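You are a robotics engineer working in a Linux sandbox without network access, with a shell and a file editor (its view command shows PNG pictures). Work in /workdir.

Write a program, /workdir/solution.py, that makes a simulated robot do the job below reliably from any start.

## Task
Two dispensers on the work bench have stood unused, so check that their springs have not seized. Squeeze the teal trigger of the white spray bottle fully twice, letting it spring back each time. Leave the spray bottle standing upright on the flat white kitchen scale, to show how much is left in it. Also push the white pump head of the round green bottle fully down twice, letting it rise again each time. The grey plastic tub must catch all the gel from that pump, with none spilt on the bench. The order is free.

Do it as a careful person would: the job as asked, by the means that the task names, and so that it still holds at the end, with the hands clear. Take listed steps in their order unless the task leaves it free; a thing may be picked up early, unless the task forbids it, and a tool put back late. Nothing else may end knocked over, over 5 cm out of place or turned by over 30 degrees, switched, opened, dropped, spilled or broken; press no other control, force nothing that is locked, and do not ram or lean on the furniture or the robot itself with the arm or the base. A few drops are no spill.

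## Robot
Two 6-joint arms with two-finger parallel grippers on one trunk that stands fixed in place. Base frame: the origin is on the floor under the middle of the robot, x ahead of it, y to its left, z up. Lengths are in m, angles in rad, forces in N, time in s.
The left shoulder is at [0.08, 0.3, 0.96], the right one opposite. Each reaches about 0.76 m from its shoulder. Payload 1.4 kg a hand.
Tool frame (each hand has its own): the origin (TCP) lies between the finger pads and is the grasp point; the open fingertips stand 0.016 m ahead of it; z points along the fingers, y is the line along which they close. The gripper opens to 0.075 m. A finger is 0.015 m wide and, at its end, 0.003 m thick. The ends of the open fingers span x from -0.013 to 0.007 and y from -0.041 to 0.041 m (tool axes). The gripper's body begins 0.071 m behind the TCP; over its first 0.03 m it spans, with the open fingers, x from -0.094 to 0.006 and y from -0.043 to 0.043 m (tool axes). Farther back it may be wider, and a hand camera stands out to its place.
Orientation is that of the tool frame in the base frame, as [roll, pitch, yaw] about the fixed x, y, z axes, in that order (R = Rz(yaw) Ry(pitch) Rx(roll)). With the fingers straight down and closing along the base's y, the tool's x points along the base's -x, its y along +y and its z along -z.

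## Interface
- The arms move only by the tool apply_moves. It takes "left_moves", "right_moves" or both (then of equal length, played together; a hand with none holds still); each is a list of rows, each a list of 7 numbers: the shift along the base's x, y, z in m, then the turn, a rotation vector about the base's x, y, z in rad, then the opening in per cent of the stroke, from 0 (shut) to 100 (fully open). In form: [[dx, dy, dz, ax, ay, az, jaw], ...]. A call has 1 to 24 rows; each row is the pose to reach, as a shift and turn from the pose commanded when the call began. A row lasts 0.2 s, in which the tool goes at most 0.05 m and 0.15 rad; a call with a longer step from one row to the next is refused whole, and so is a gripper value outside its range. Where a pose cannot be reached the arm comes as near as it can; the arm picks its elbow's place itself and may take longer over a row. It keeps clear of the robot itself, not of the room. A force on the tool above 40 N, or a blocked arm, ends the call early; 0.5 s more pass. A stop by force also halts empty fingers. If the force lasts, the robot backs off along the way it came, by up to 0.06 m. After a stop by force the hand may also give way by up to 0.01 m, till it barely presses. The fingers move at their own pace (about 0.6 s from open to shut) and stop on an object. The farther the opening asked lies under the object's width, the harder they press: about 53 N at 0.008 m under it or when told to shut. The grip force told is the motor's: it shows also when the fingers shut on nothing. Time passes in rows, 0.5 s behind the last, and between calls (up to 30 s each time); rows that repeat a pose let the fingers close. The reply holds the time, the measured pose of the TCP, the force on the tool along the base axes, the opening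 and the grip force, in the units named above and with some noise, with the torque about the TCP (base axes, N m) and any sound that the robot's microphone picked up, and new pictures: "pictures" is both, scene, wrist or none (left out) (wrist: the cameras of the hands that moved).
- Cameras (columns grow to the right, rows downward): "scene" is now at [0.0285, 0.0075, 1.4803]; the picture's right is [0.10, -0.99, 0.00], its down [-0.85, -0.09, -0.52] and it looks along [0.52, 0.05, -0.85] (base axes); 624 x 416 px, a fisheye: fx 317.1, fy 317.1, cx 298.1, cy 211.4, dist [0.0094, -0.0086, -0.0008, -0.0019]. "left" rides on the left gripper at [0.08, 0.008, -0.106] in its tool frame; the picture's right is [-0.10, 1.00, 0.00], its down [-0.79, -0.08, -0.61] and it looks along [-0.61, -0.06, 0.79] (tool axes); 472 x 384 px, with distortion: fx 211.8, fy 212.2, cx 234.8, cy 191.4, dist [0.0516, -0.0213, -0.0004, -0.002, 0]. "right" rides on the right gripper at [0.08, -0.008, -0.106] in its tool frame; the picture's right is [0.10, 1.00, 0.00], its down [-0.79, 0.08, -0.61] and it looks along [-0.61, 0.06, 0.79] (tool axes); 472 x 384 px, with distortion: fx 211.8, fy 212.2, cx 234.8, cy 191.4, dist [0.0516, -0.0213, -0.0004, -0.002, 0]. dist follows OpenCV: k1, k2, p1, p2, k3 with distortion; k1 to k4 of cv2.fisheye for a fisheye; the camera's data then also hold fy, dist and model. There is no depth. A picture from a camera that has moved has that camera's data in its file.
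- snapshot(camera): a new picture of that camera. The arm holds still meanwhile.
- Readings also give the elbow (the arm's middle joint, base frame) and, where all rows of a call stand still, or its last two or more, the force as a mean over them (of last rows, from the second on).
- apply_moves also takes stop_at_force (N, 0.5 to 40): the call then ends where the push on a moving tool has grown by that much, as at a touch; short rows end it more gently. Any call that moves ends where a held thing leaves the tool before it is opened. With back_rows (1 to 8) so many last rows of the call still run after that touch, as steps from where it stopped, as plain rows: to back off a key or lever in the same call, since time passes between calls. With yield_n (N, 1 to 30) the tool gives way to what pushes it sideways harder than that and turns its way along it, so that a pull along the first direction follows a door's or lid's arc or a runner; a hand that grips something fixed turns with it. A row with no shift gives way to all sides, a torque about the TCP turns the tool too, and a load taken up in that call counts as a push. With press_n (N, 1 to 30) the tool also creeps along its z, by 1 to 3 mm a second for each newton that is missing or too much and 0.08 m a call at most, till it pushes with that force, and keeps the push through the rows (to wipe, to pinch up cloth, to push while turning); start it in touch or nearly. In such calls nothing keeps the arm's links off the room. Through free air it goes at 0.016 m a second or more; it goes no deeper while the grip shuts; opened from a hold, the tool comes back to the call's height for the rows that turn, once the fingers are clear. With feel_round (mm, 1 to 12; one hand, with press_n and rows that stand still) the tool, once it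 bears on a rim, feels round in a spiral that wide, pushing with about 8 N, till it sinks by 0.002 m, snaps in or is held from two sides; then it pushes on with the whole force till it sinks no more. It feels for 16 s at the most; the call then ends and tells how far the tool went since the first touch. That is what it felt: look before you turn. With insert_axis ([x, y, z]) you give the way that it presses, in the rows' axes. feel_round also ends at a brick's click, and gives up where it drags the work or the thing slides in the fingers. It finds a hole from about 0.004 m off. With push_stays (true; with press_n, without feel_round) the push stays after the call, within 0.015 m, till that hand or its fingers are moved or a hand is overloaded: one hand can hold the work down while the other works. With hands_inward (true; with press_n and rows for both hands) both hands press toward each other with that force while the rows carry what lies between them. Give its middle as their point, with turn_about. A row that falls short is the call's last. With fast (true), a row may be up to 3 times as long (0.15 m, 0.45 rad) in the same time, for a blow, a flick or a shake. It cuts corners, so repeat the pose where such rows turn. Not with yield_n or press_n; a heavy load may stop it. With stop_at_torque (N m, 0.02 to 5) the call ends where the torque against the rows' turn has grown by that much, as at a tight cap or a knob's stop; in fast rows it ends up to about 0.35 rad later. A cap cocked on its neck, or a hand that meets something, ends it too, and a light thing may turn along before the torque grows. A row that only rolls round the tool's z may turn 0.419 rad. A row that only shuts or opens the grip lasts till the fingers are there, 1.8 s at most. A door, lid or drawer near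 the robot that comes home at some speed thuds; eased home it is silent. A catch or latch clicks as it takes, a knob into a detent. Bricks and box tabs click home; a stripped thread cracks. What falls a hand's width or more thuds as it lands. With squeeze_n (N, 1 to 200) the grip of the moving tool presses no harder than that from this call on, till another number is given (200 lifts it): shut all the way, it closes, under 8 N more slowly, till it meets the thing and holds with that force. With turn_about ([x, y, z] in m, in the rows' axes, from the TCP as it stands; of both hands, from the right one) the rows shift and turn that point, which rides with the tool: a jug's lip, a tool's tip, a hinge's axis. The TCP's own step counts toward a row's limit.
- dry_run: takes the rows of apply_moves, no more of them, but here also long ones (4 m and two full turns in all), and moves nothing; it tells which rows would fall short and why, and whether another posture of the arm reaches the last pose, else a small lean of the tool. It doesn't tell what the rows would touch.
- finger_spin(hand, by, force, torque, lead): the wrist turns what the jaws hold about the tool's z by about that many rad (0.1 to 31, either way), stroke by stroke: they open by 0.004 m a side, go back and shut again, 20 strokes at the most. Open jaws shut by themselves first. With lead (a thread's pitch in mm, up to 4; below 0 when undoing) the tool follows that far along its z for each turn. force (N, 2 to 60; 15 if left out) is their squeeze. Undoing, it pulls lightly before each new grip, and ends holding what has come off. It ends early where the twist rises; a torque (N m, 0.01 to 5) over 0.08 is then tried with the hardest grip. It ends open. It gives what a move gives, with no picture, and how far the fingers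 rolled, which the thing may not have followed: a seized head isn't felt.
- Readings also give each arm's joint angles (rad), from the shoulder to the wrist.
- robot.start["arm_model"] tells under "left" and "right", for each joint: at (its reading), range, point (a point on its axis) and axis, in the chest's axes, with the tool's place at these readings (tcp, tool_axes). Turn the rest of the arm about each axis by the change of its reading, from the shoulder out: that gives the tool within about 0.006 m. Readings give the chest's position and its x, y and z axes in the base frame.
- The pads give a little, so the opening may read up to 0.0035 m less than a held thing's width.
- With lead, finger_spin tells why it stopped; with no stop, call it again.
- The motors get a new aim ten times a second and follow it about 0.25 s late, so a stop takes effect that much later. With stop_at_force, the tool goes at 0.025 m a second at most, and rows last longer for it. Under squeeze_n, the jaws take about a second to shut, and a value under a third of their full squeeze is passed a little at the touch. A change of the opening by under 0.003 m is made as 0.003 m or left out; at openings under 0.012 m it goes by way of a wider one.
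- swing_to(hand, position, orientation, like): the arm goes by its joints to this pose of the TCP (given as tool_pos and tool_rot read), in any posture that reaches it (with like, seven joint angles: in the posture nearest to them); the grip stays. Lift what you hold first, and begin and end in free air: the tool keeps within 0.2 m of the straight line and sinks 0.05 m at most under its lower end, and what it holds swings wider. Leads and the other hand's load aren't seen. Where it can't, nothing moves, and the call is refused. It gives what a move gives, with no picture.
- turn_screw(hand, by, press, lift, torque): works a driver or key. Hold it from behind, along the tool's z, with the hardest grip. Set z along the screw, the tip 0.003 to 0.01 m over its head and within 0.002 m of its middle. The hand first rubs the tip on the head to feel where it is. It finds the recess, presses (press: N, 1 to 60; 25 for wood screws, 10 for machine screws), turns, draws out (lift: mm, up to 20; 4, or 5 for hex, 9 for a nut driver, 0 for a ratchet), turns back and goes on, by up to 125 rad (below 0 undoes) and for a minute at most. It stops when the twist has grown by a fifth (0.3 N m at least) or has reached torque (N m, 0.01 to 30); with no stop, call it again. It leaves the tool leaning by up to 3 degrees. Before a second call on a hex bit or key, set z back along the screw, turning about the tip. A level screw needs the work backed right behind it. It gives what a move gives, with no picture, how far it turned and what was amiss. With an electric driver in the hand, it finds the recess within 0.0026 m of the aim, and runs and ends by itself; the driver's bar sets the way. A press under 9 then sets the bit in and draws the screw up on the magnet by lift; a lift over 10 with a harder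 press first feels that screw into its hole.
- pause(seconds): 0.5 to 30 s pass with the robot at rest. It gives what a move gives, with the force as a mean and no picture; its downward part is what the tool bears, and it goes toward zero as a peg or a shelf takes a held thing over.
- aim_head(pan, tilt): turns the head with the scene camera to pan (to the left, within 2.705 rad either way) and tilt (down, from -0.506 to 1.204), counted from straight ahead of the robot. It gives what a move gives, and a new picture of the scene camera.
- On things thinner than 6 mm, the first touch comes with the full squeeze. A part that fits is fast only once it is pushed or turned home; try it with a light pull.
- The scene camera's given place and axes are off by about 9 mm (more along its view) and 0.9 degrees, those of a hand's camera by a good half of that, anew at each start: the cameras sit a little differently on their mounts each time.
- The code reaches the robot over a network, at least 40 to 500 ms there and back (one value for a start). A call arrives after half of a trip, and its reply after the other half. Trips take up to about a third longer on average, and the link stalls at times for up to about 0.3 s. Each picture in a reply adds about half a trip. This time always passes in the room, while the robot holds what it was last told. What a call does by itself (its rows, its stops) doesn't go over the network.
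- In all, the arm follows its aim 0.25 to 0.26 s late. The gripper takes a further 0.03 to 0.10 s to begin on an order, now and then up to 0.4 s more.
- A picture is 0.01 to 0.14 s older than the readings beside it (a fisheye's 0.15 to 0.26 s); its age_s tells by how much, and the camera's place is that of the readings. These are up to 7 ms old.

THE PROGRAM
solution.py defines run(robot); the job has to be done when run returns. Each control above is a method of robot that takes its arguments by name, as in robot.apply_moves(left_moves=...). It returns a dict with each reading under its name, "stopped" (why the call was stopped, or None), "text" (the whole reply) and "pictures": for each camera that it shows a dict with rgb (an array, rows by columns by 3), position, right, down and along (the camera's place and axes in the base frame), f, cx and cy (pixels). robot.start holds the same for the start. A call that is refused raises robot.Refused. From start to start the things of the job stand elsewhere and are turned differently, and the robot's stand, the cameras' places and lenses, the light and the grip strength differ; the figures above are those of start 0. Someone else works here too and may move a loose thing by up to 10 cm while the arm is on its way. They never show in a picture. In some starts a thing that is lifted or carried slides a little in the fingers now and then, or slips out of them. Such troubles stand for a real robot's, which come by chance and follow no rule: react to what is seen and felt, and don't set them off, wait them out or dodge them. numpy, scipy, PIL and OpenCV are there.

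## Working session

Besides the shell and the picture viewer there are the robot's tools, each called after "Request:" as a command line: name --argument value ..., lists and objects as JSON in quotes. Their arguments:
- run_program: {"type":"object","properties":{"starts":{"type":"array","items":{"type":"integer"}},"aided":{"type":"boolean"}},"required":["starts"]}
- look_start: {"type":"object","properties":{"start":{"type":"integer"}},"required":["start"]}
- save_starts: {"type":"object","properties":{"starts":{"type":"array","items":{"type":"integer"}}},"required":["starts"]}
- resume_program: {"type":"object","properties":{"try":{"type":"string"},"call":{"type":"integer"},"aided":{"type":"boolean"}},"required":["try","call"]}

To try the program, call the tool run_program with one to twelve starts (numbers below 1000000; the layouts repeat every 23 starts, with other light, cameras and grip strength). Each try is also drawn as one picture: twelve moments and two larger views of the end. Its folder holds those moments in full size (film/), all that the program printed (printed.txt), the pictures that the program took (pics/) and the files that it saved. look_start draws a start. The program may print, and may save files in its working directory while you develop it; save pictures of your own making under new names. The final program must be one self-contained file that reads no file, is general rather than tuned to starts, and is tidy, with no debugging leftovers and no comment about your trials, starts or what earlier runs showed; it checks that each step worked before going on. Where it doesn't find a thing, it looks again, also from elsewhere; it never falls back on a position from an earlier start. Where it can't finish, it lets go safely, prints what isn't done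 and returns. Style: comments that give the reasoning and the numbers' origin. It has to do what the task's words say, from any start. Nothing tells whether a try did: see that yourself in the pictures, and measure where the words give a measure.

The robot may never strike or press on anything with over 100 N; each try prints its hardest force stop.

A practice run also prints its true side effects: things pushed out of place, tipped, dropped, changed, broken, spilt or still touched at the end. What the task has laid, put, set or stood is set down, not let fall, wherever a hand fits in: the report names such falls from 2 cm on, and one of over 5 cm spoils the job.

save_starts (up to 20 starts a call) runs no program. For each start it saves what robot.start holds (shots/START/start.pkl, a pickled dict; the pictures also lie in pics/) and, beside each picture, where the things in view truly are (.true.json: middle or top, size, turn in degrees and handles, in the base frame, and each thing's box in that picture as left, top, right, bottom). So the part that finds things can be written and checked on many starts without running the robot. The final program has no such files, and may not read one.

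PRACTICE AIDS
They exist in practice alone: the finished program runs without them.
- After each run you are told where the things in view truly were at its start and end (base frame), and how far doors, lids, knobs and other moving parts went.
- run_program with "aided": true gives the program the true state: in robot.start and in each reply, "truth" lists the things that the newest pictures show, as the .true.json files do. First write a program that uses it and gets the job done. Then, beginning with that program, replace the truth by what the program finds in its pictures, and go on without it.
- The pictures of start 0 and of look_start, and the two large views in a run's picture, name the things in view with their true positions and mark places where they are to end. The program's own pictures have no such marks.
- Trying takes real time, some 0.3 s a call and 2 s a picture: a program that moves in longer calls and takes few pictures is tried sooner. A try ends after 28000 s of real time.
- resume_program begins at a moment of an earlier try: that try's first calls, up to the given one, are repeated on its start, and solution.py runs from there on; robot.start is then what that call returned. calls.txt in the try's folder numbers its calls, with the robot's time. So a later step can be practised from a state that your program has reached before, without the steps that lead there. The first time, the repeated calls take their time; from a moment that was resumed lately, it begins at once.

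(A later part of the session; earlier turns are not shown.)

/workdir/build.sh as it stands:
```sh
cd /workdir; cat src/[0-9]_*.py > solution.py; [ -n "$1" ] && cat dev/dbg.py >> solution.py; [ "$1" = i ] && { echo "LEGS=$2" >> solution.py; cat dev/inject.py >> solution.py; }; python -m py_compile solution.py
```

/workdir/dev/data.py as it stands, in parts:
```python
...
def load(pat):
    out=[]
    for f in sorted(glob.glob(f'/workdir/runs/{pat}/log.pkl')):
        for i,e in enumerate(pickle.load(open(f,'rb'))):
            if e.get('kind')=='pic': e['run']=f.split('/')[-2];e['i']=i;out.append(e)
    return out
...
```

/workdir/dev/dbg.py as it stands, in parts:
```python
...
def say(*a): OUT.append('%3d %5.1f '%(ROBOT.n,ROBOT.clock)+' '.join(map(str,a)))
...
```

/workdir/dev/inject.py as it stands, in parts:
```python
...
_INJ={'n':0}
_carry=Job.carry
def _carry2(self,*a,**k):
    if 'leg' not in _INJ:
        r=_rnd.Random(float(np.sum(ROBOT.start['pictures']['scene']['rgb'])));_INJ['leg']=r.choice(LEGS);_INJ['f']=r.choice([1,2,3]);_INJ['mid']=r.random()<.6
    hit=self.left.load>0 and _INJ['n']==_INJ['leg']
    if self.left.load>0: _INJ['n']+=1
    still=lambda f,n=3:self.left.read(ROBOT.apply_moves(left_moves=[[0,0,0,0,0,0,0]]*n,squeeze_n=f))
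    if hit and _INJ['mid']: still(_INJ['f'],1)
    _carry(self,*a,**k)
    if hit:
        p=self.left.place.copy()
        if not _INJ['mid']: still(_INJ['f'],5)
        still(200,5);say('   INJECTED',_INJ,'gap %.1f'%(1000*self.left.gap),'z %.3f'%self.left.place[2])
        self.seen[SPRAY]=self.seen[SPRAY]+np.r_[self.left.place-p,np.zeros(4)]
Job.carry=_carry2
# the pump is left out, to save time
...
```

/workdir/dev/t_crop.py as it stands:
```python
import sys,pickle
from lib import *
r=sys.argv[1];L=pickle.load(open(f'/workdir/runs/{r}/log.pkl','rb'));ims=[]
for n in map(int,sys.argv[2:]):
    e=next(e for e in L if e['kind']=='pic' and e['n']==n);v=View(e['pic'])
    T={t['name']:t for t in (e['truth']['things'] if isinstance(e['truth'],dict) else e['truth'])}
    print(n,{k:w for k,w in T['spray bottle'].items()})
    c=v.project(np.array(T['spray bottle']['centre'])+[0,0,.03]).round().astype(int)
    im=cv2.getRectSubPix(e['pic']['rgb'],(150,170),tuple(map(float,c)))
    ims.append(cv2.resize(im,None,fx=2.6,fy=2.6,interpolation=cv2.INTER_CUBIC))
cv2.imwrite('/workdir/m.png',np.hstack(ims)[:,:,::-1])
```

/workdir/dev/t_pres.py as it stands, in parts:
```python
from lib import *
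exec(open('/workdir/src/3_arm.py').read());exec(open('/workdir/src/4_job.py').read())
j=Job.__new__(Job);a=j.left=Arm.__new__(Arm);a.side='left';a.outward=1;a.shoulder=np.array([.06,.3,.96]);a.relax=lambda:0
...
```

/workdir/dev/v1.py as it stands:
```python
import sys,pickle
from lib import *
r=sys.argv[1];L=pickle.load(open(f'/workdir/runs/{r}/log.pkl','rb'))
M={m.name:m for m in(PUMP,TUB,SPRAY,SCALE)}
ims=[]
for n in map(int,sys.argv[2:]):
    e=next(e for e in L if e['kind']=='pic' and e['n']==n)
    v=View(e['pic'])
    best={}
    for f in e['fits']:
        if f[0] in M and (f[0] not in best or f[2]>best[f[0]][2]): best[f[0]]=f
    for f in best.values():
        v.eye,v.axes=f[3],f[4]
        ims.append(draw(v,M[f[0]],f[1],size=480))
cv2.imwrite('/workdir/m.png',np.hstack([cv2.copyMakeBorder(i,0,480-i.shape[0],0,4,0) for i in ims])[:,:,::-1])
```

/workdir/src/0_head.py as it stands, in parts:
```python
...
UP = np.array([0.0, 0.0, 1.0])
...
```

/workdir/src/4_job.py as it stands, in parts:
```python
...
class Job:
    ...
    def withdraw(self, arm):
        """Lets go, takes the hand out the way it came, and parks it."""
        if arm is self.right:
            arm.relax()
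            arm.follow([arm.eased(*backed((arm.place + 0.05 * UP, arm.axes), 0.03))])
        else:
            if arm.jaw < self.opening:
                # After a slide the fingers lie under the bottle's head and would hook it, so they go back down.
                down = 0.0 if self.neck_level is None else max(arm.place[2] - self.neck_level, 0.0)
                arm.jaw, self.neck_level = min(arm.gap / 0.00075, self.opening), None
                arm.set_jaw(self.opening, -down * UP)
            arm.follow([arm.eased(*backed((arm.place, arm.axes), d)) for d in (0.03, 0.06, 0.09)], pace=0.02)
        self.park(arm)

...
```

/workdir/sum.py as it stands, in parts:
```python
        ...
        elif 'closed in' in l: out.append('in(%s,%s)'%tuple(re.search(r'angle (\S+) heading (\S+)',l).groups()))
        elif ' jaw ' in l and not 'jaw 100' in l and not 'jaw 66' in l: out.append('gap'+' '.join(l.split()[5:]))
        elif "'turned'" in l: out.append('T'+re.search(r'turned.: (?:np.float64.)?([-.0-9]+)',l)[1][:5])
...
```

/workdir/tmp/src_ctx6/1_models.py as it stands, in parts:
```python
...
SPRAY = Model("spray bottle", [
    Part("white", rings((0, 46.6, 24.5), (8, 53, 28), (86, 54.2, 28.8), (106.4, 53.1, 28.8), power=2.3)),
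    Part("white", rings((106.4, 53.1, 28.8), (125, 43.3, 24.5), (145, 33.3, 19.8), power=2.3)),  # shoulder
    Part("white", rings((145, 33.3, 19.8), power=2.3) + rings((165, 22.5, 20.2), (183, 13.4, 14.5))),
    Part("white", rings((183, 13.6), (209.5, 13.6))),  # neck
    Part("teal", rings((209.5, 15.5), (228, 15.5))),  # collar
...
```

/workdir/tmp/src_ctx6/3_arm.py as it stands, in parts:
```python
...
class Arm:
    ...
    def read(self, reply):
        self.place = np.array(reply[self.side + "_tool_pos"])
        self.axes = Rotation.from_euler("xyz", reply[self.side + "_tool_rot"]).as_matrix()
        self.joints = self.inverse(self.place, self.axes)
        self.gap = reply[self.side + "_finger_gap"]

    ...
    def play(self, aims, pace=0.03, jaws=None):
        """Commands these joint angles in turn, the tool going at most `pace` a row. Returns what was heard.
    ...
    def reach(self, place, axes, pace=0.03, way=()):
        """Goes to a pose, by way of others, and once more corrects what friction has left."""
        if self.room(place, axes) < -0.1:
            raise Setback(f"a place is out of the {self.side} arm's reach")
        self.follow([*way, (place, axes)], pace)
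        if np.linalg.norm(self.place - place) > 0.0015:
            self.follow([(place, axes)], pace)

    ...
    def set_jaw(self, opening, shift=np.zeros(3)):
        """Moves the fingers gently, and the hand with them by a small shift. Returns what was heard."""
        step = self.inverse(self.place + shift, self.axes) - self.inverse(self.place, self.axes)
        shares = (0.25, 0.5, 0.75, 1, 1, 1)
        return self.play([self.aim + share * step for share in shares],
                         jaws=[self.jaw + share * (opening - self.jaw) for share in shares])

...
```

```bash
cd /workdir && python - <<'E'
import pickle,glob
for d in sorted(glob.glob('runs/02[2-9]*')+glob.glob('runs/03*')):
    try: L=pickle.load(open(d+'/log.pkl','rb'))
    except Exception: continue
    for e in L:
        if e['kind']=='move' and e['res']['stopped']: print(d,e['n'],e.get('hand'),e['res']['stopped'][:130],e['res']['left_finger_gap'])
L=pickle.load(open('runs/033_start86/log.pkl','rb'))
for e in L:
    if e['kind']=='move' and 42<e['n']<70: r=e['res'];print(e['n'],r['left_tool_pos'],r['left_tool_rot'],r['left_ft_force'],r['left_finger_gap'],r['left_grasp_force'],len(e['rows']),[round(x,3) for x in e['rows'][-1]],r.get('heard'))
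E
```

```text
runs/026_start54 48 None stopped in row 2 (right hand): the force on the tool passed its limit at 40 N (the readings are from after the stop); the commande 0.0749
runs/026_start57 44 None stopped in row 3 (right hand): the arm was blocked (hand on something outside); the commanded pose is now the measured one 0.0749
runs/026_start57 84 None stopped in row 4 (right hand): the arm was blocked (hand on something outside); the commanded pose is now the measured one 0.0749
runs/030_start15 37 right stopped in row 3 (right hand): the arm was blocked (hand on something outside); the commanded pose is now the measured one 0.0751
runs/030_start15 63 right stopped in row 3 (right hand): the arm was blocked (hand on something outside); the commanded pose is now the measured one 0.0751
runs/033_start86 47 left stopped in row 1 (left hand): the held thing left the tool; the commanded pose is now the measured one 0.03
runs/033_start86 68 left stopped in row 5 (left hand): the held thing left the tool; the commanded pose is now the measured one 0.049
43 [0.4259, 0.1772, 1.0827] [-1.082, 1.529, -2.187] [1.5, -0.1, -10.4] 0.0302 1.8 1 [0, 0, 0, 0, 0, 0, 0] None
44 [0.4428, 0.2229, 1.0898] [-0.585, 1.538, -1.58] [-3.9, -2.4, -9.4] 0.0302 1.3 4 [0.02, 0.046, 0.003, 0.003, -0.005, 0.114, 0] None
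45 [0.4441, 0.2222, 1.0855] [-1.063, 1.529, -2.054] [-3.1, -0.6, -9.2] 0.0302 1.5 1 [0.002, -0.001, -0.004, -0.005, 0.018, 0.002, 0] None
46 [0.4459, 0.2233, 1.0858] [-0.867, 1.538, -1.86] [-3.7, -1.0, -10.2] 0.0302 1.7 1 [0.0, 0.001, 0.002, 0.005, -0.015, -0.006, 0] None
47 [0.4456, 0.2228, 1.0791] [-1.368, 1.52, -2.361] [0.9, -0.1, -0.2] 0.03 50.4 5 [0, 0, 0, 0, 0, 0, 0] None
49 [0.4631, 0.265, 1.0782] [-0.951, 1.496, -1.855] [-4.2, -2.9, 0.6] 0.03 50.5 4 [0.022, 0.047, 0.0, -0.033, -0.007, 0.114, 0] None
50 [0.4649, 0.2659, 1.0795] [-1.016, 1.492, -1.911] [-0.6, -0.4, -0.8] 0.03 50.7 1 [0.001, 0.001, 0.009, 0.01, -0.023, 0.011, 0] None
51 [0.4656, 0.2667, 1.0797] [-1.025, 1.495, -1.913] [0.8, -1.3, -0.5] 0.03 50.3 1 [0.001, 0.001, 0.006, 0.013, -0.031, 0.002, 0] None
53 [0.4845, 0.3134, 1.0801] [-1.159, 1.501, -1.958] [-4.1, -2.8, 0.2] 0.03 50.2 4 [0.02, 0.046, 0.003, 0.014, -0.001, 0.086, 0] None
54 [0.4856, 0.3124, 1.0811] [-1.133, 1.503, -1.929] [1.5, 1.0, -0.1] 0.03 49.9 2 [-0.001, -0.005, 0.012, 0.015, -0.045, -0.004, 0] None
55 [0.4853, 0.3122, 1.0812] [-1.113, 1.503, -1.911] [-1.4, -1.3, 0.0] 0.03 50.5 1 [-0.001, -0.001, 0.003, 0.011, -0.018, -0.009, 0] None
57 [0.4884, 0.3212, 1.0813] [-1.121, 1.503, -1.899] [-4.7, -3.2, -2.1] 0.03 50.2 1 [0.006, 0.013, 0.002, -0.003, -0.001, 0.024, 0] None
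58 [0.4899, 0.3218, 1.0814] [-1.138, 1.499, -1.922] [-4.1, -2.0, -1.5] 0.03 50.8 1 [0.001, -0.0, -0.0, -0.0, 0.004, -0.008, 0] None
59 [0.491, 0.3225, 1.0818] [-1.164, 1.499, -1.941] [-2.1, -0.9, -4.1] 0.03 50.4 1 [-0.0, 0.0, 0.005, 0.003, -0.012, 0.008, 0] None
61 [0.4919, 0.3221, 1.0734] [-0.571, 1.524, -1.376] [-2.4, 0.1, 9.6] 0.03 49.9 13 [-0.007, -0.004, -0.103, -0.143, 0.327, -0.012, 0] None
62 [0.4907, 0.3211, 1.0733] [-0.38, 1.534, -1.203] [-3.0, -1.3, 11.1] 0.03 50.1 1 [0.001, -0.0, 0.007, 0.021, -0.037, -0.027, 0] None
64 [0.4911, 0.3203, 1.0733] [-0.375, 1.541, -1.206] [-2.7, -0.6, 7.9] 0.03 50.1 1 [-0.001, -0.001, -0.0, 0.012, -0.005, -0.018, 0] None
65 [0.4911, 0.3203, 1.0733] [-0.358, 1.541, -1.188] [-3.6, -1.4, 7.8] 0.03 49.8 1 [0.0, -0.0, -0.0, 0.003, 0.001, -0.003, 0] None
66 [0.4915, 0.3211, 1.0477] [-1.612, 1.482, -2.436] [-0.2, -1.0, 5.6] 0.0498 1.6 6 [-0.0, -0.0, -0.007, 0.0, 0.0, 0.0, 66.0] None
67 [0.4321, 0.3846, 1.042] [-1.89, 1.498, -2.603] [3.4, 0.0, 9.2] 0.051 16.0 6 [-0.063, 0.066, -0.019, -0.035, 0.079, 0.153, 66.0] None
68 [0.4049, 0.4036, 1.0205] [-1.939, 1.29, -2.569] [1.1, 1.0, -1.7] 0.049 0.1 21 [-0.062, -0.055, 0.091, 0.202, 0.417, 0.671, 66.0] None
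69 [0.3325, 0.4545, 1.0241] [-1.944, 1.274, -2.224] [0.5, 2.0, -0.6] 0.049 0.1 6 [-0.074, 0.052, 0.008, -0.004, 0.001, 0.348, 66.0] None
```

```bash
cd /workdir && python - <<'E'
def rep(f,a,b):
    s=open(f).read();assert s.count(a)==1,(f,a,s.count(a));open(f,'w').write(s.replace(a,b))
J='src/4_job.py'
rep(J,'''            if arm.jaw < self.opening:
                # After a slide the fingers lie under the bottle's head and would hook it, so they go back down.
                down = 0.0 if self.neck_level is None else max(arm.place[2] - self.neck_level, 0.0)
                arm.jaw, self.neck_level = min(arm.gap / 0.00075, self.opening), None
                arm.set_jaw(self.opening, -down * UP)
''','''            # After a slide the fingers lie right under the bottle's head and would hook it: back to the neck first.
            level, self.neck_level = self.neck_level or arm.place[2], None
            if arm.jaw < self.opening:
                arm.jaw = min(arm.gap / 0.00075, self.opening)
                arm.set_jaw(self.opening, (level - arm.place[2]) * UP)
            if abs(level - arm.place[2]) > 0.006:
                arm.reach(np.r_[arm.place[:2], level], arm.axes, pace=0.01)
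''')
rep('dev/inject.py',"_INJ['f']=r.choice([1,2,3])","_INJ['f']=r.choice([1,2,3,4]);_INJ['w']=r.choice([45,47,50])")
s=open('dev/inject.py').read()
a=s.index("    still=lambda");b=s.index("Job.carry=_carry2")
s=s[:a]+'''    _carry(self,*a,**k)
    if hit:
        arm=self.left;p=arm.place.copy();f=_INJ['f']
        arm.play([arm.aim]*(f+6),jaws=[_INJ['w']]*(f+1)+[0]*5)
        say('   INJECTED',_INJ,'gap %.1f'%(1000*arm.gap),'z %.3f'%arm.place[2])
        self.seen[SPRAY]=self.seen[SPRAY]+np.r_[arm.place-p,np.zeros(4)]
'''+s[b:]
open('dev/inject.py','w').write(s)
E
sed -i "s/elif ' jaw ' in l and not 'jaw 100' in l and not 'jaw 66' in l/elif ' jaw ' in l and ('down' in l or not 'jaw 100' in l and not 'jaw 66' in l)/" sum.py
sh build.sh i "[1,2,3]"
```

```text
(no output)
```

Request:
run_program --starts '[86,109,82,83,63,36]' --aided true

```text
start 86: the program ran to its end; ended at 145 s after 100 calls; force stops 0; side effects: none; picture: runs/034_start86/film.png
truly, at the start (base frame, m): spray bottle trigger middle [0.385, 0.101, 1.085], turned to -0.0 degrees (shut 0.0, open 20.0); spray bottle middle [0.418, 0.118, 0.995], turned 28.0 degrees; kitchen scale pan top [0.498, 0.31, 0.878], turned -90.0 degrees; stain gel pump middle [0.542, -0.1, 1.038], slid to -0.0 (shut 0.0, open 0.013); kitchen scale tare button middle [0.394, 0.255, 0.879], slid to -0.0 (shut 0.0, open 0.002); drip tub middle [0.52, -0.15, 0.91], turned 90.0 degrees; kitchen scale middle [0.48, 0.31, 0.869], turned -90.0 degrees; stain gel pump bottle middle [0.52, -0.1, 0.934], turned 90.0 degrees; sponge middle [0.65, 0.37, 0.876]; rubber stamp middle [0.67, -0.51, 0.899], turned -90.0 degrees; knitted wool mat middle [0.828, -0.178, 0.863], its own corners [[0.919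, -0.275, 0.863], [0.911, -0.078, 0.863], [0.742, -0.083, 0.863], [0.75, -0.28, 0.863]], 100% lying open; bobble remover middle [0.79, -0.02, 0.914], turned -90.0 degrees; soap end middle [0.71, 0.11, 0.863], turned 110.0 degrees; button blank dish middle [0.81, -0.39, 0.867], turned -90.0 degrees
truly, at the end (base frame, m): spray bottle trigger middle [0.47, 0.279, 1.103], turned to -0.0 degrees (shut 0.0, open 20.0); spray bottle middle [0.497, 0.303, 1.013], turned 42.0 degrees; stain gel pump middle [0.542, -0.1, 1.038], slid to -0.0 (shut 0.0, open 0.013); kitchen scale middle [0.48, 0.31, 0.869], turned -90.0 degrees; drip tub middle [0.52, -0.15, 0.91], turned 90.0 degrees; stain gel pump bottle middle [0.52, -0.1, 0.934], turned 90.0 degrees; sponge middle [0.65, 0.37, 0.876]; docket pad middle [0.67, -0.37, 0.864], turned -90.0 degrees; rubber stamp middle [0.67, -0.51, 0.899], turned -90.0 degrees; soap end middle [0.68, 0.18, 0.867], turned 60.0 degrees
truly, parts that move: spray bottle trigger turns from 0 (shut) to 20 (open) degrees: -0 at the start, -0 to -0 on the way, -0 at the end; stain gel pump slides from 0 (shut) to 13 (open) mm: -0 at the start, -0 to -0 on the way, -0 at the end; kitchen scale tare button slides from 0 (shut) to 2 (open) mm: -0 at the start, -0 to -0 on the way, -0 at the end; bobble remover switch turns from 0 (shut) to 50 (open) degrees: -0 at the start, -0 to -0 on the way, -0 at the end
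setback: the spray bottle slides in the fingers
done

start 109: the program ran to its end; ended at 145 s after 96 calls; force stops 0; side effects: none; picture: runs/034_start109/film.png
truly, at the start (base frame, m): spray bottle trigger middle [0.385, 0.101, 1.085], turned to -0.0 degrees (shut 0.0, open 20.0); spray bottle middle [0.418, 0.118, 0.995], turned 28.0 degrees; kitchen scale pan top [0.498, 0.31, 0.878], turned -90.0 degrees; stain gel pump middle [0.542, -0.1, 1.038], slid to -0.0 (shut 0.0, open 0.013); kitchen scale tare button middle [0.394, 0.255, 0.879], slid to -0.0 (shut 0.0, open 0.002); drip tub middle [0.52, -0.15, 0.91], turned 90.0 degrees; kitchen scale middle [0.48, 0.31, 0.869], turned -90.0 degrees; stain gel pump bottle middle [0.52, -0.1, 0.934], turned 90.0 degrees; sponge middle [0.65, 0.37, 0.876]; rubber stamp middle [0.67, -0.51, 0.899], turned -90.0 degrees; knitted wool mat middle [0.828, -0.178, 0.863], its own corners [[0.919, -0.275, 0.863], [0.911, -0.078, 0.863], [0.742, -0.083, 0.863], [0.75, -0.28, 0.863]], 100% lying open; bobble remover middle [0.79, -0.02, 0.914], turned -90.0 degrees; soap end middle [0.71, 0.11, 0.863], turned 110.0 degrees
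truly, at the end (base frame, m): spray bottle trigger middle [0.468, 0.284, 1.103], turned to -0.0 degrees (shut 0.0, open 20.0); spray bottle middle [0.497, 0.307, 1.013], turned 38.0 degrees; stain gel pump middle [0.542, -0.1, 1.038], slid to -0.0 (shut 0.0, open 0.013); kitchen scale middle [0.48, 0.31, 0.869], turned -90.0 degrees; drip tub middle [0.52, -0.15, 0.91], turned 90.0 degrees; stain gel pump bottle middle [0.52, -0.1, 0.934], turned 90.0 degrees; sponge middle [0.65, 0.37, 0.876]; docket pad middle [0.67, -0.37, 0.864], turned -90.0 degrees; rubber stamp middle [0.67, -0.51, 0.899], turned -90.0 degrees; soap end middle [0.68, 0.18, 0.867], turned 60.0 degrees
truly, parts that move: spray bottle trigger turns from 0 (shut) to 20 (open) degrees: -0 at the start, -0 to -0 on the way, -0 at the end; stain gel pump slides from 0 (shut) to 13 (open) mm: -0 at the start, -0 to -0 on the way, -0 at the end; kitchen scale tare button slides from 0 (shut) to 2 (open) mm: -0 at the start, -0 to -0 on the way, -0 at the end; bobble remover switch turns from 0 (shut) to 50 (open) degrees: -0 at the start, -0 to -0 on the way, -0 at the end
setback: the spray bottle slides in the fingers
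done

start 82: the program ran to its end; ended at 158 s after 94 calls; force stops 0; side effects: none; picture: runs/034_start82/film.png
truly, at the start (base frame, m): spray bottle trigger middle [0.446, 0.012, 1.085], turned to -0.0 degrees (shut 0.0, open 20.0); spray bottle middle [0.448, 0.049, 0.995], turned 88.0 degrees; kitchen scale pan top [0.498, 0.26, 0.878], turned -90.0 degrees; stain gel pump middle [0.542, -0.15, 1.038], slid to -0.0 (shut 0.0, open 0.013); kitchen scale tare button middle [0.394, 0.205, 0.879], slid to -0.0 (shut 0.0, open 0.002); drip tub middle [0.52, -0.2, 0.91], turned 90.0 degrees; kitchen scale middle [0.48, 0.26, 0.869], turned -90.0 degrees; stain gel pump bottle middle [0.52, -0.15, 0.934], turned 90.0 degrees; sponge middle [0.65, 0.32, 0.876]; rubber stamp middle [0.67, -0.56, 0.899], turned -90.0 degrees; face cloth middle [0.48, 0.679, 0.863], its own corners [[0.571, 0.572, 0.863], [0.588, 0.768, 0.863], [0.392, 0.783, 0.863], [0.372, 0.59, 0.864]], 100% lying open; button blank middle [0.795, -0.436, 0.868], turned 90.0 degrees; knitted wool mat middle [0.828, -0.228, 0.863], its own corners [[0.919, -0.325, 0.863], [0.911, -0.128, 0.863], [0.742, -0.133, 0.863], [0.75, -0.33, 0.863]], 100% lying open; button blank dish middle [0.81, -0.44, 0.867], turned -90.0 degrees
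truly, at the end (base frame, m): spray bottle trigger middle [0.521, 0.229, 1.103], turned to -0.0 degrees (shut 0.0, open 20.0); spray bottle middle [0.501, 0.26, 1.013], turned 123.0 degrees; kitchen scale pan top [0.498, 0.26, 0.878], turned -90.0 degrees; stain gel pump middle [0.542, -0.15, 1.038], slid to -0.0 (shut 0.0, open 0.013); kitchen scale middle [0.48, 0.26, 0.869], turned -90.0 degrees; stain gel pump bottle middle [0.52, -0.15, 0.934], turned 90.0 degrees; drip tub middle [0.52, -0.2, 0.91], turned 90.0 degrees; sponge middle [0.65, 0.32, 0.876]; docket pad middle [0.67, -0.42, 0.864], turned -90.0 degrees
truly, parts that move: spray bottle trigger turns from 0 (shut) to 20 (open) degrees: -0 at the start, -0 to -0 on the way, -0 at the end; stain gel pump slides from 0 (shut) to 13 (open) mm: -0 at the start, -0 to -0 on the way, -0 at the end; kitchen scale tare button slides from 0 (shut) to 2 (open) mm: -0 at the start, -0 to -0 on the way, -0 at the end; bobble remover switch turns from 0 (shut) to 50 (open) degrees: -0 at the start, -0 to -0 on the way, -0 at the end
setback: the spray bottle slides in the fingers
done

start 83: the program ran to its end; ended at 346 s after 184 calls; force stops 0; side effects: spray tipped; spray was dropped, not set down; spray bottle was let fall 7 cm into its place; picture: runs/034_start83/film.png
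truly, at the start (base frame, m): spray bottle trigger middle [0.505, 0.064, 1.085], turned to -0.0 degrees (shut 0.0, open 20.0); spray bottle middle [0.498, 0.1, 0.995], turned 101.0 degrees; kitchen scale pan top [0.498, 0.26, 0.878], turned -90.0 degrees; stain gel pump middle [0.542, -0.15, 1.038], slid to -0.0 (shut 0.0, open 0.013); drip tub middle [0.52, -0.2, 0.91], turned 90.0 degrees; kitchen scale middle [0.48, 0.26, 0.869], turned -90.0 degrees; stain gel pump bottle middle [0.52, -0.15, 0.934], turned 90.0 degrees; sponge middle [0.65, 0.32, 0.876]; rubber stamp middle [0.67, -0.56, 0.899], turned -90.0 degrees; face cloth middle [0.48, 0.679, 0.863], its own corners [[0.571, 0.572, 0.863], [0.588, 0.768, 0.863], [0.392, 0.783, 0.863], [0.372, 0.59, 0.864]], 100% lying open; button blank middle [0.795, -0.436, 0.868], turned 90.0 degrees; knitted wool mat middle [0.828, -0.228, 0.863], its own corners [[0.919, -0.325, 0.863], [0.911, -0.128, 0.863], [0.742, -0.133, 0.863], [0.75, -0.33, 0.863]], 100% lying open; button blank dish middle [0.81, -0.44, 0.867], turned -90.0 degrees
truly, at the end (base frame, m): spray bottle trigger middle [0.621, -0.06, 0.96], turned to -0.0 degrees (shut 0.0, open 20.0); spray bottle middle [0.553, 0.01, 0.954], turned -180.0 degrees; kitchen scale pan top [0.498, 0.26, 0.878], turned -90.0 degrees; stain gel pump middle [0.541, -0.153, 1.038], slid to -0.0 (shut 0.0, open 0.013); face cloth middle [0.48, 0.679, 0.863], its own corners [[0.571, 0.572, 0.863], [0.588, 0.768, 0.863], [0.392, 0.783, 0.863], [0.372, 0.59, 0.864]], 100% lying open; kitchen scale middle [0.48, 0.26, 0.869], turned -90.0 degrees; rubber stamp middle [0.67, -0.56, 0.899], turned -90.0 degrees; drip tub middle [0.521, -0.203, 0.91], turned 90.0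 degrees; docket pad middle [0.671, -0.433, 0.864], turned -90.0 degrees; sponge middle [0.65, 0.32, 0.876]; stain gel pump bottle middle [0.52, -0.153, 0.934], turned 89.0 degrees; stirring paddle middle [0.67, 0.65, 0.865], turned 110.0 degrees
truly, parts that move: spray bottle trigger turns from 0 (shut) to 20 (open) degrees: -0 at the start, -0 to -0 on the way, -0 at the end; stain gel pump slides from 0 (shut) to 13 (open) mm: -0 at the start, -0 to -0 on the way, -0 at the end; kitchen scale tare button slides from 0 (shut) to 2 (open) mm: -0 at the start, -0 to -0 on the way, -0 at the end; bobble remover switch turns from 0 (shut) to 50 (open) degrees: -0 at the start, -0 to -0 on the way, -0 at the end
setback: the spray bottle slides in the fingers
setback: cannot find the spray bottle
setback: cannot find the spray bottle
setback: cannot find the spray bottle
setback: cannot find the spray bottle
setback: cannot find the spray bottle
setback: cannot find the spray bottle
setback: cannot find the spray bottle
setback: cannot find the spray bottle
setback: cannot find the spray bottle
setback: cannot find the spray bottle
setback: cannot find the spray bottle
not done: the spray bottle was not seen on the scale

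start 63: the program ran to its end; ended at 169 s after 99 calls; force stops 0; side effects: none; picture: runs/034_start63/film.png
truly, at the start (base frame, m): spray bottle trigger middle [0.385, 0.101, 1.085], turned to -0.0 degrees (shut 0.0, open 20.0); spray bottle middle [0.418, 0.118, 0.995], turned 28.0 degrees; kitchen scale pan top [0.498, 0.31, 0.878], turned -90.0 degrees; stain gel pump middle [0.542, -0.1, 1.038], slid to -0.0 (shut 0.0, open 0.013); kitchen scale tare button middle [0.394, 0.255, 0.879], slid to -0.0 (shut 0.0, open 0.002); drip tub middle [0.52, -0.15, 0.91], turned 90.0 degrees; kitchen scale middle [0.48, 0.31, 0.869], turned -90.0 degrees; stain gel pump bottle middle [0.52, -0.1, 0.934], turned 90.0 degrees; docket pad middle [0.67, -0.37, 0.864], turned -90.0 degrees; sponge middle [0.65, 0.37, 0.876]; rubber stamp middle [0.67, -0.51, 0.899], turned -90.0 degrees; knitted wool mat middle [0.828, -0.178, 0.863], its own corners [[0.919, -0.275, 0.863], [0.911, -0.078, 0.863], [0.742, -0.083, 0.863], [0.75, -0.28, 0.863]], 100% lying open; bobble remover middle [0.79, -0.02, 0.914], turned -90.0 degrees; soap end middle [0.71, 0.11, 0.863], turned 110.0 degrees
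truly, at the end (base frame, m): spray bottle trigger middle [0.471, 0.34, 1.103], turned to -0.0 degrees (shut 0.0, open 20.0); spray bottle middle [0.498, 0.314, 1.013], turned -44.0 degrees; kitchen scale pan top [0.498, 0.31, 0.878], turned -90.0 degrees; stain gel pump middle [0.542, -0.1, 1.038], slid to -0.0 (shut 0.0, open 0.013); kitchen scale middle [0.48, 0.31, 0.869], turned -90.0 degrees; drip tub middle [0.52, -0.15, 0.91], turned 90.0 degrees; stain gel pump bottle middle [0.52, -0.1, 0.934], turned 90.0 degrees; sponge middle [0.65, 0.37, 0.876]; docket pad middle [0.67, -0.37, 0.864], turned -90.0 degrees; rubber stamp middle [0.67, -0.51, 0.899], turned -90.0 degrees; soap end middle [0.68, 0.18, 0.867], turned 60.0 degrees
truly, parts that move: spray bottle trigger turns from 0 (shut) to 20 (open) degrees: -0 at the start, -0 to -0 on the way, -0 at the end; stain gel pump slides from 0 (shut) to 13 (open) mm: -0 at the start, -0 to -0 on the way, -0 at the end; kitchen scale tare button slides from 0 (shut) to 2 (open) mm: -0 at the start, -0 to -0 on the way, -0 at the end; bobble remover switch turns from 0 (shut) to 50 (open) degrees: -0 at the start, -0 to -0 on the way, -0 at the end
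setback: the spray bottle slides in the fingers
done

start 36: the program ran to its end; ended at 115 s after 86 calls; force stops 0; side effects: none; picture: runs/034_start36/film.png
truly, at the start (base frame, m): spray bottle trigger middle [0.446, 0.012, 1.085], turned to -0.0 degrees (shut 0.0, open 20.0); spray bottle middle [0.448, 0.049, 0.995], turned 88.0 degrees; kitchen scale pan top [0.498, 0.26, 0.878], turned -90.0 degrees; stain gel pump middle [0.542, -0.15, 1.038], slid to -0.0 (shut 0.0, open 0.013); kitchen scale tare button middle [0.394, 0.205, 0.879], slid to -0.0 (shut 0.0, open 0.002); drip tub middle [0.52, -0.2, 0.91], turned 90.0 degrees; kitchen scale middle [0.48, 0.26, 0.869], turned -90.0 degrees; stain gel pump bottle middle [0.52, -0.15, 0.934], turned 90.0 degrees; sponge middle [0.65, 0.32, 0.876]; rubber stamp middle [0.67, -0.56, 0.899], turned -90.0 degrees; face cloth middle [0.48, 0.679, 0.863], its own corners [[0.571, 0.572, 0.863], [0.588, 0.768, 0.863], [0.392, 0.783, 0.863], [0.372, 0.59, 0.864]], 100% lying open; button blank dish middle [0.81, -0.44, 0.867], turned -90.0 degrees; knitted wool mat middle [0.828, -0.228, 0.863], its own corners [[0.919, -0.325, 0.863], [0.911, -0.128, 0.863], [0.742, -0.133, 0.863], [0.75, -0.33, 0.863]], 100% lying open
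truly, at the end (base frame, m): spray bottle trigger middle [0.519, 0.227, 1.103], turned to -0.0 degrees (shut 0.0, open 20.0); spray bottle middle [0.497, 0.257, 1.013], turned 127.0 degrees; kitchen scale pan top [0.498, 0.26, 0.878], turned -90.0 degrees; stain gel pump middle [0.542, -0.15, 1.038], slid to -0.0 (shut 0.0, open 0.013); kitchen scale middle [0.48, 0.26, 0.869], turned -90.0 degrees; stain gel pump bottle middle [0.52, -0.15, 0.934], turned 90.0 degrees; drip tub middle [0.52, -0.2, 0.91], turned 90.0 degrees; sponge middle [0.65, 0.32, 0.876]; docket pad middle [0.67, -0.42, 0.864], turned -90.0 degrees
truly, parts that move: spray bottle trigger turns from 0 (shut) to 20 (open) degrees: -0 at the start, -0 to -0 on the way, -0 at the end; stain gel pump slides from 0 (shut) to 13 (open) mm: -0 at the start, -0 to -0 on the way, -0 at the end; kitchen scale tare button slides from 0 (shut) to 2 (open) mm: -0 at the start, -0 to -0 on the way, -0 at the end; bobble remover switch turns from 0 (shut) to 50 (open) degrees: -0 at the start, -0 to -0 on the way, -0 at the end
setback: the spray bottle slides in the fingers
done
```

```bash
cd /workdir && python sum.py 034 | grep -v "^ *$" | uniq | grep -v "^  pump"| head -60; sed -n '/closed in/,$p' runs/034_start83/trace.txt | grep -v "scale true\|foot on" | cut -c1-200 | head -44
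```

```text
034_start109 calls 96 low {'spray': 0.6} | done
   in(90,-63) gap30.4 L8.0 s2.8 L8.8 s-1.0 L8.5 s-0.6 L8.6 
   !! 51 70.2 INJECTED {'n': 4, 'leg': 3, 'f': 1, 'w': 45, 'mid': True} gap 32.7 z 1.096
 s24.0 DOWN[-11 -48 -0 ] 
   !! 55 76.0 SETBACK in weigh the spray bottle slides in the fingers [0.82 0.99]
 gap49.8 down25 [-14 -50 0 ] in(99,-46) gap30.0 L9.0 s2.3 L8.0 s-1.7 DOWN[ 4 3 16 ] [ 1 -1 0 ]
034_start36 calls 86 low {'spray': 0.58} | done
   in(13,-80) gap30.1 L8.1 s3.3 L8.1 
   !! 37 50.3 INJECTED {'n': 2, 'leg': 1, 'f': 4, 'w': 45, 'mid': True} gap 24.6 z 1.125
 s66.7 DOWN[ -26 -175 -13 ] T0.0 
   !! 44 58.9 SETBACK in weigh the spray bottle slides in the fingers [0.91 1. ]
 gap74.6 down74 [ -41 -178 0 ] in(0,-76) gap29.8 L8.4 s1.9 L8.4 s-0.1 L8.2 s-0.3 L8.2 s-1.4 L8.3 s-0.0 DOWN[ 5 2 15 ] [1 2 0 ]
034_start63 calls 99 low {'spray': 0.65} | done
   in(90,-62) gap30.5 L8.4 s2.3 L8.5 
   !! 49 73.0 INJECTED {'n': 2, 'leg': 1, 'f': 1, 'w': 50, 'mid': True} gap 32.5 z 1.091
   !! spray MISSING
 s0.0 DOWN[ -31 -137 -6 ] 
   !! spray MISSING
   !! 53 79.7 SETBACK in weigh the spray bottle slides in the fingers [ 0.54 -0.57 0.55 0.58 0.43 0.5 0.41 0.53 0.55 0.43 0.52 0.53 0.93]
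 gap49.3 down38 [ -71 -143 0 ] in(180,10) gap30.0 L8.8 s4.3 L8.8 s-0.6 L8.4 s-1.3 L8.3 s-1.5 DOWN[ 6 4 17 ] [-0 1 0 ]
034_start82 calls 94 low {'spray': 0.62} | done
   in(13,-79) gap30.0 L8.2 s3.1 L8.1 
   !! 40 68.1 INJECTED {'n': 2, 'leg': 1, 'f': 1, 'w': 45, 'mid': True} gap 24.4 z 1.123
 s67.5 DOWN[ -30 -161 -15 ] T0.0 
   !! 47 78.4 SETBACK in weigh the spray bottle slides in the fingers [0.98 1. ]
 gap75.1 down72 [ -48 -165 0 ] in(4,-72) gap30.3 L8.6 s3.1 L9.0 s-2.3 L8.2 s0.5 L7.9 s0.2 L7.7 s-0.6 DOWN[ 8 4 17 ] [3 3 0 ]
034_start83 calls scale low {'spray': 0.57} | not done: the spray bottle was not seen on the scale
   in(4,-75) gap32.1 L9.3 s1.4 L9.0 
   !! 41 60.4 INJECTED {'n': 2, 'leg': 1, 'f': 4, 'w': 47, 'mid': False} gap 0.0 z 1.127
   !! spray MISSING
 s0.0 L1.0 
   !! spray MISSING
 s0.0 DOWN[ 19 -49 19 ] 
   !! 47 73.6 SETBACK in weigh the spray bottle slides in the fingers []
   !! spray MISSING
034_start86 calls 100 low {'spray': 0.7} | done
   in(90,-62) gap33.3 L8.5 s4.6 L8.7 s-1.1 L8.6 
   !! 46 62.2 INJECTED {'n': 3, 'leg': 2, 'f': 2, 'w': 45, 'mid': False} gap 29.5 z 1.106
 s34.1 L7.5 s-2.3 L7.8 s-3.9 DOWN[-16 -52 15 ] T0.0 
   !! 59 76.6 SETBACK in weigh the spray bottle slides in the fingers [ 0.77 -0.79 0.77 0.77 0.76 0.79 0.79 0.76 0.68 0.7 0.76 0.71 0.95]
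 gap50.0 down33 [-15 -55 -0 ] in(94,-48) gap30.5 L8.6 s3.3 L8.7 s-1.8 DOWN[ 4 -3 16 ] [ 0 -5 -0 ]
 32  46.7    closed in: angle 4 heading -75 joints [-0.08  0.35  1.94 -0.7  -1.24  0.  ]
 33  49.8    jaw 0 gap 32.1  
 34  50.7    carried [] {} load 0.0 lag [-0.    -0.012  0.008  0.01   0.014  0.002] q [-0.09  0.34  1.97 -0.73 -1.21  0.  ] z 1.043 gap 32.1
 35  50.7 scene [ 0.92  0.88 -0.86] 
            spray true [0.499 0.099 1.075] yaw -78 tilt 0 | off [  0 -12   0  19 -20 -12] trav 0.00/-0.00 
 35  50.7    ranged h 0 true [0.499 0.099 1.075] yaw -78 tilt 0 | off [  2 -11  -2  19 -20 -12] trav 0.00/-0.00 on pan [   1. -158.  -18.] 0.0
 38  55.5    carried [[0.    0.    0.032]] {} load 9.3 lag [-0.001 -0.064 -0.049 -0.101  0.     0.004] q [-0.09  0.28  1.9  -0.56 -1.2   0.03] z 1.073 gap 32.1
 39  55.5 scene [0.89 0.99] 
            spray true [0.499 0.101 1.103] yaw -77 tilt 1 | off [ -1 -12   0  17 -19  -2] trav 0.00/-0.00 
 39  55.5    sunk 1.4
 39  55.5    ranged h 26 true [0.499 0.101 1.103] yaw -77 tilt 1 | off [  3 -12  -3  17 -19  -2] trav 0.00/-0.00 on pan [  -1. -157.    8.] 0.0
 40  57.5    carried [[0.    0.05  0.006]] {} load 9.0 lag [ 0.003 -0.062 -0.027 -0.111 -0.006 -0.   ] q [ 0.02  0.2   1.97 -0.55 -1.19  0.05] z 1.081 gap 32.1
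 41  60.4    INJECTED {'n': 2, 'leg': 1, 'f': 4, 'w': 47, 'mid': False} gap 0.0 z 1.127
 42  60.4 scene [ 0.09 -0.    0.09  0.15  0.12  0.08  0.11  0.12  0.16  0.12  0.13  0.11  0.99] 
            spray MISSING 
 42  60.4    sunk 0.0
 42  60.4    ranged h 56 true [0.553 0.01  1.034] yaw 0 tilt 67 | off [  -16   141    95 -1217   -17   -19] trav 0.00/-0.00 on pan [ 40. -96.  37.] None
 45  68.9    carried [[-0.017  0.047 -0.023]] {} load 1.0 lag [-0.002  0.005 -0.002  0.004  0.004 -0.001] q [ 0.13  0.06  2.12 -0.73 -1.2   0.07] z 1.106 gap 0.0
 46  68.9 scene [ 0.08 -0.    0.09  0.14  0.1   0.08  0.09  0.09  0.11  0.06  0.1   0.08  0.99] 
            spray MISSING 
 46  68.9    sunk 0.0
 46  68.9    ranged h 37 true [0.553 0.01  1.034] yaw 0 tilt 67 | off [  -36   187    76 -1104   -15   -18] trav 0.00/-0.00 on pan [ 19. -49.  19.] 0.018
 47  73.6    set down: drop 0.019 z 1.106
 47  73.6 SETBACK in weigh the spray bottle slides in the fingers []
 48  76.3    jaw 100 gap 75.1  
 52  84.2 scene [ 0.07 -0.    0.1   0.13  0.1   0.1   0.1   0.12  0.13  0.08  0.11  0.12  0.99] 
            spray MISSING 
 57  95.0 scene [ 0.09 -0.    0.1   0.12  0.08  0.11  0.09  0.1   0.14  0.07  0.08  0.12  0.99] 
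            spray MISSING 
 59 101.0 scene [-0.25  1.  ] 
            spray MISSING 
 61 105.0 scene [-0.31  1.  ] 
            spray MISSING 
 63 108.7 scene [-0.3  1. ] 
            spray MISSING 
 65 112.5 scene [-0.31  0.99] 
            spray MISSING 
 69 121.1 scene [-0.3  1. ] 
            spray MISSING 
 71 124.8 scene [-0.28  1.  ] 
            spray MISSING 
 73 128.8 scene [-0.34  1.  ] 
            spray MISSING 
 75 132.5 scene [-0.31  1.  ] 
```

```bash
cd /workdir && sed -n '/INJECTED/,$p' runs/034_start63/trace.txt | grep -v "scale true\|foot on" | cut -c1-200 | head -18; sed -n '/INJECTED/,$p' runs/034_start86/trace.txt | grep -v "scale true\|foot on" | cut -c1-200 | head -30; cd dev; python t_crop.py 034_start63 50 53; cp ../m.png ../m2.png; python v1.py 034_start63 50 53
```

```text
 49  73.0    INJECTED {'n': 2, 'leg': 1, 'f': 1, 'w': 50, 'mid': True} gap 32.5 z 1.091
 50  73.0 scene [ 0.49 -0.57  0.48  0.5   0.37  0.48  0.53  0.53  0.54  0.37  0.49  0.52  0.92] 
            spray MISSING 
 50  73.0    sunk 0.0
 50  73.0    ranged h 12 true [0.444 0.163 1.076] yaw -170 tilt 5 | off [ 22  17  12 298   0   1] trav 0.00/-0.00 on pan [ -31. -137.   -6.] 0.0
 52  79.7    set down: drop 0.012 z 1.088
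 53  79.7 scene [ 0.54 -0.57  0.55  0.58  0.43  0.5   0.41  0.53  0.55  0.43  0.52  0.53  0.93] 
            spray MISSING 
 53  79.7 == straighten returned
 53  79.7 SETBACK in weigh the spray bottle slides in the fingers [ 0.54 -0.57  0.55  0.58  0.43  0.5   0.41  0.53  0.55  0.43  0.52  0.53  0.93]
 54  85.2    jaw 66 gap 49.3  down38
 60  96.3 scene [ 0.55 -0.88  0.84  0.49  0.54  0.53  0.62  0.75  0.44  0.51  0.55  0.43  1.  ] 
            spray true [0.444 0.176 1.075] yaw -169 tilt 0 | off [  1   5   0 -17   6   4] trav 0.00/-0.00 
 60  96.3    ranged h 18 true [0.444 0.176 1.075] yaw -169 tilt 0 | off [-17  -4  19 -17   6   4] trav 0.00/-0.00 on pan [ -71. -143.    0.] 0.0
 63 105.9   sight spray [0.84 0.86] true [0.444 0.176 1.075] yaw -169 tilt 0 | off [  -6   -5    3   -3 -126  -11] trav 0.00/-0.00 tcp [113.3  -8.3 221.5] gap 75.0  
 66 110.5   sight spray [0.84 0.86] true [0.444 0.176 1.075] yaw -169 tilt 0 | off [  -7   -1    5   -9 -124  -14] trav 0.00/-0.00 tcp [ 74.8   2.2 193.7] gap 75.0  
 68 113.0   sight spray [0.83 0.86] true [0.444 0.176 1.075] yaw -169 tilt 0 | off [  -8    0    5  -20 -115  -19] trav 0.00/-0.00 tcp [ 39.2   1.8 191.9] gap 75.0  
 71 116.7   sight spray [0.72 0.7 ] true [0.444 0.176 1.075] yaw -169 tilt 0 | off [  -5    2    7  -19 -108  -27] trav 0.00/-0.00 tcp [  2.5   1.6 188.8] gap 75.0  
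 46  62.2    INJECTED {'n': 3, 'leg': 2, 'f': 2, 'w': 45, 'mid': False} gap 29.5 z 1.106
 47  62.2 scene [ 0.7  -0.42  0.83  0.85  0.25  0.84  0.82  0.85  0.84  0.41  0.85  0.57  1.  ] 
            spray true [0.471 0.208 1.092] yaw -152 tilt 6 | off [  6  -5  -3  22 119  -5] trav 0.00/-0.00 
 47  62.2    sunk 34.1
 47  62.2    ranged h 21 true [0.471 0.208 1.092] yaw -152 tilt 6 | off [ 11  -2  -7  22 119  -5] trav 0.00/-0.00 on pan [-26. -87.   3.] None
 50  68.7    carried [[0.    0.    0.014]] {} load 7.5 lag [ 0.002 -0.028 -0.022 -0.122  0.052 -0.005] q [ 0.22 -0.05  2.33 -1.11 -1.18 -0.39] z 1.121 gap 29.3
 51  68.7 scene [0.81 1.  ] 
            spray true [0.469 0.201 1.109] yaw -152 tilt 3 | off [14  3 -7  9 44 43] trav 0.00/-0.00 
 51  68.7    sunk -2.3
 51  68.7    ranged h 36 true [0.469 0.201 1.109] yaw -152 tilt 3 | off [15  3 -8  9 44 43] trav 0.00/-0.00 on pan [ -35. -105.   18.] None
 52  70.6    carried [[ 0.014  0.048 -0.002]] {} load 7.8 lag [ 0.002 -0.029 -0.034 -0.12   0.074 -0.01 ] q [ 0.34  0.05  2.33 -1.37 -1.16 -0.51] z 1.119 gap 29.0
 53  70.6 scene [0.82 1.  ] 
            spray true [0.485 0.252 1.108] yaw -146 tilt 4 | off [14  3 -8 13 47 40] trav 0.00/-0.00 
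 53  70.6    sunk -3.9
 53  70.6    ranged h 33 true [0.485 0.252 1.108] yaw -146 tilt 4 | off [ 18   5 -11  13  47  40] trav 0.00/-0.00 on pan [-16. -52.  15.] 0.018
 55  74.1    set down: drop 0.015 z 1.102
 56  74.1 scene [0.83 0.99] 
            spray true [0.484 0.251 1.094] yaw -146 tilt 4 | off [ 17   4 -10   8  48  55] trav 0.00/-0.00 
 57  75.7    carried [[-0.012  0.008  0.   ]] {'turned': 0.0} load 0.0 lag [ 0.007  0.023  0.023  0.073 -0.018 -0.036] q [ 0.38  0.14  2.38 -1.6  -1.15 -0.66] z 1.098 gap 29.0
 59  76.6 scene [ 0.77 -0.79  0.77  0.77  0.76  0.79  0.79  0.76  0.68  0.7   0.76  0.71  0.95] 
            spray true [0.485 0.26  1.095] yaw -146 tilt 3 | off [ 18  10 -11   9  11  17] trav 0.00/-0.00 
 59  76.6 == straighten returned
 59  76.6 SETBACK in weigh the spray bottle slides in the fingers [ 0.77 -0.79  0.77  0.77  0.76  0.79  0.79  0.76  0.68  0.7   0.76  0.71  0.95]
 60  81.4    jaw 66 gap 50.0  down33
 66  92.4 scene [0.84 1.  ] 
            spray true [0.483 0.254 1.093] yaw -143 tilt 0 | off [ 14   8 -12   9   9  11] trav 0.00/-0.00 
 66  92.4    ranged h 18 true [0.483 0.254 1.093] yaw -143 tilt 0 | off [ 16   9 -13   9   9  11] trav 0.00/-0.00 on pan [-15. -55.  -0.] 0.018
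 69  98.3   sight spray [0.89 0.91] true [0.483 0.254 1.093] yaw -143 tilt 0 | off [ -6   7   9 -15 -24  -7] trav 0.00/-0.00 tcp [  -5.9 -109.2  202.6] gap 50.0  
 72 102.7   sight spray [0.83 0.79] true [0.483 0.254 1.093] yaw -143 tilt 0 | off [-13   5   5 -26 -17  -1] trav 0.00/-0.00 tcp [ -0.4 -71.8 198.3] gap 50.0  
 75 105.0   sight spray [0.8  0.78] true [0.483 0.254 1.093] yaw -143 tilt 0 | off [-13   4   5 -29 -16   2] trav 0.00/-0.00 tcp [  5.4 -74.1 194.5] gap 50.0  
50 {'name': 'spray bottle', 'centre': [0.444, 0.163, 0.996], 'size': [0.111, 0.058, 0.27], 'yaw': 10.0, 'tilt': 5, 'foot_top_z': [0.859, 1.134]}
53 {'name': 'spray bottle', 'centre': [0.445, 0.163, 0.996], 'size': [0.111, 0.058, 0.27], 'yaw': 9.0, 'tilt': 5, 'foot_top_z': [0.859, 1.134]}
```

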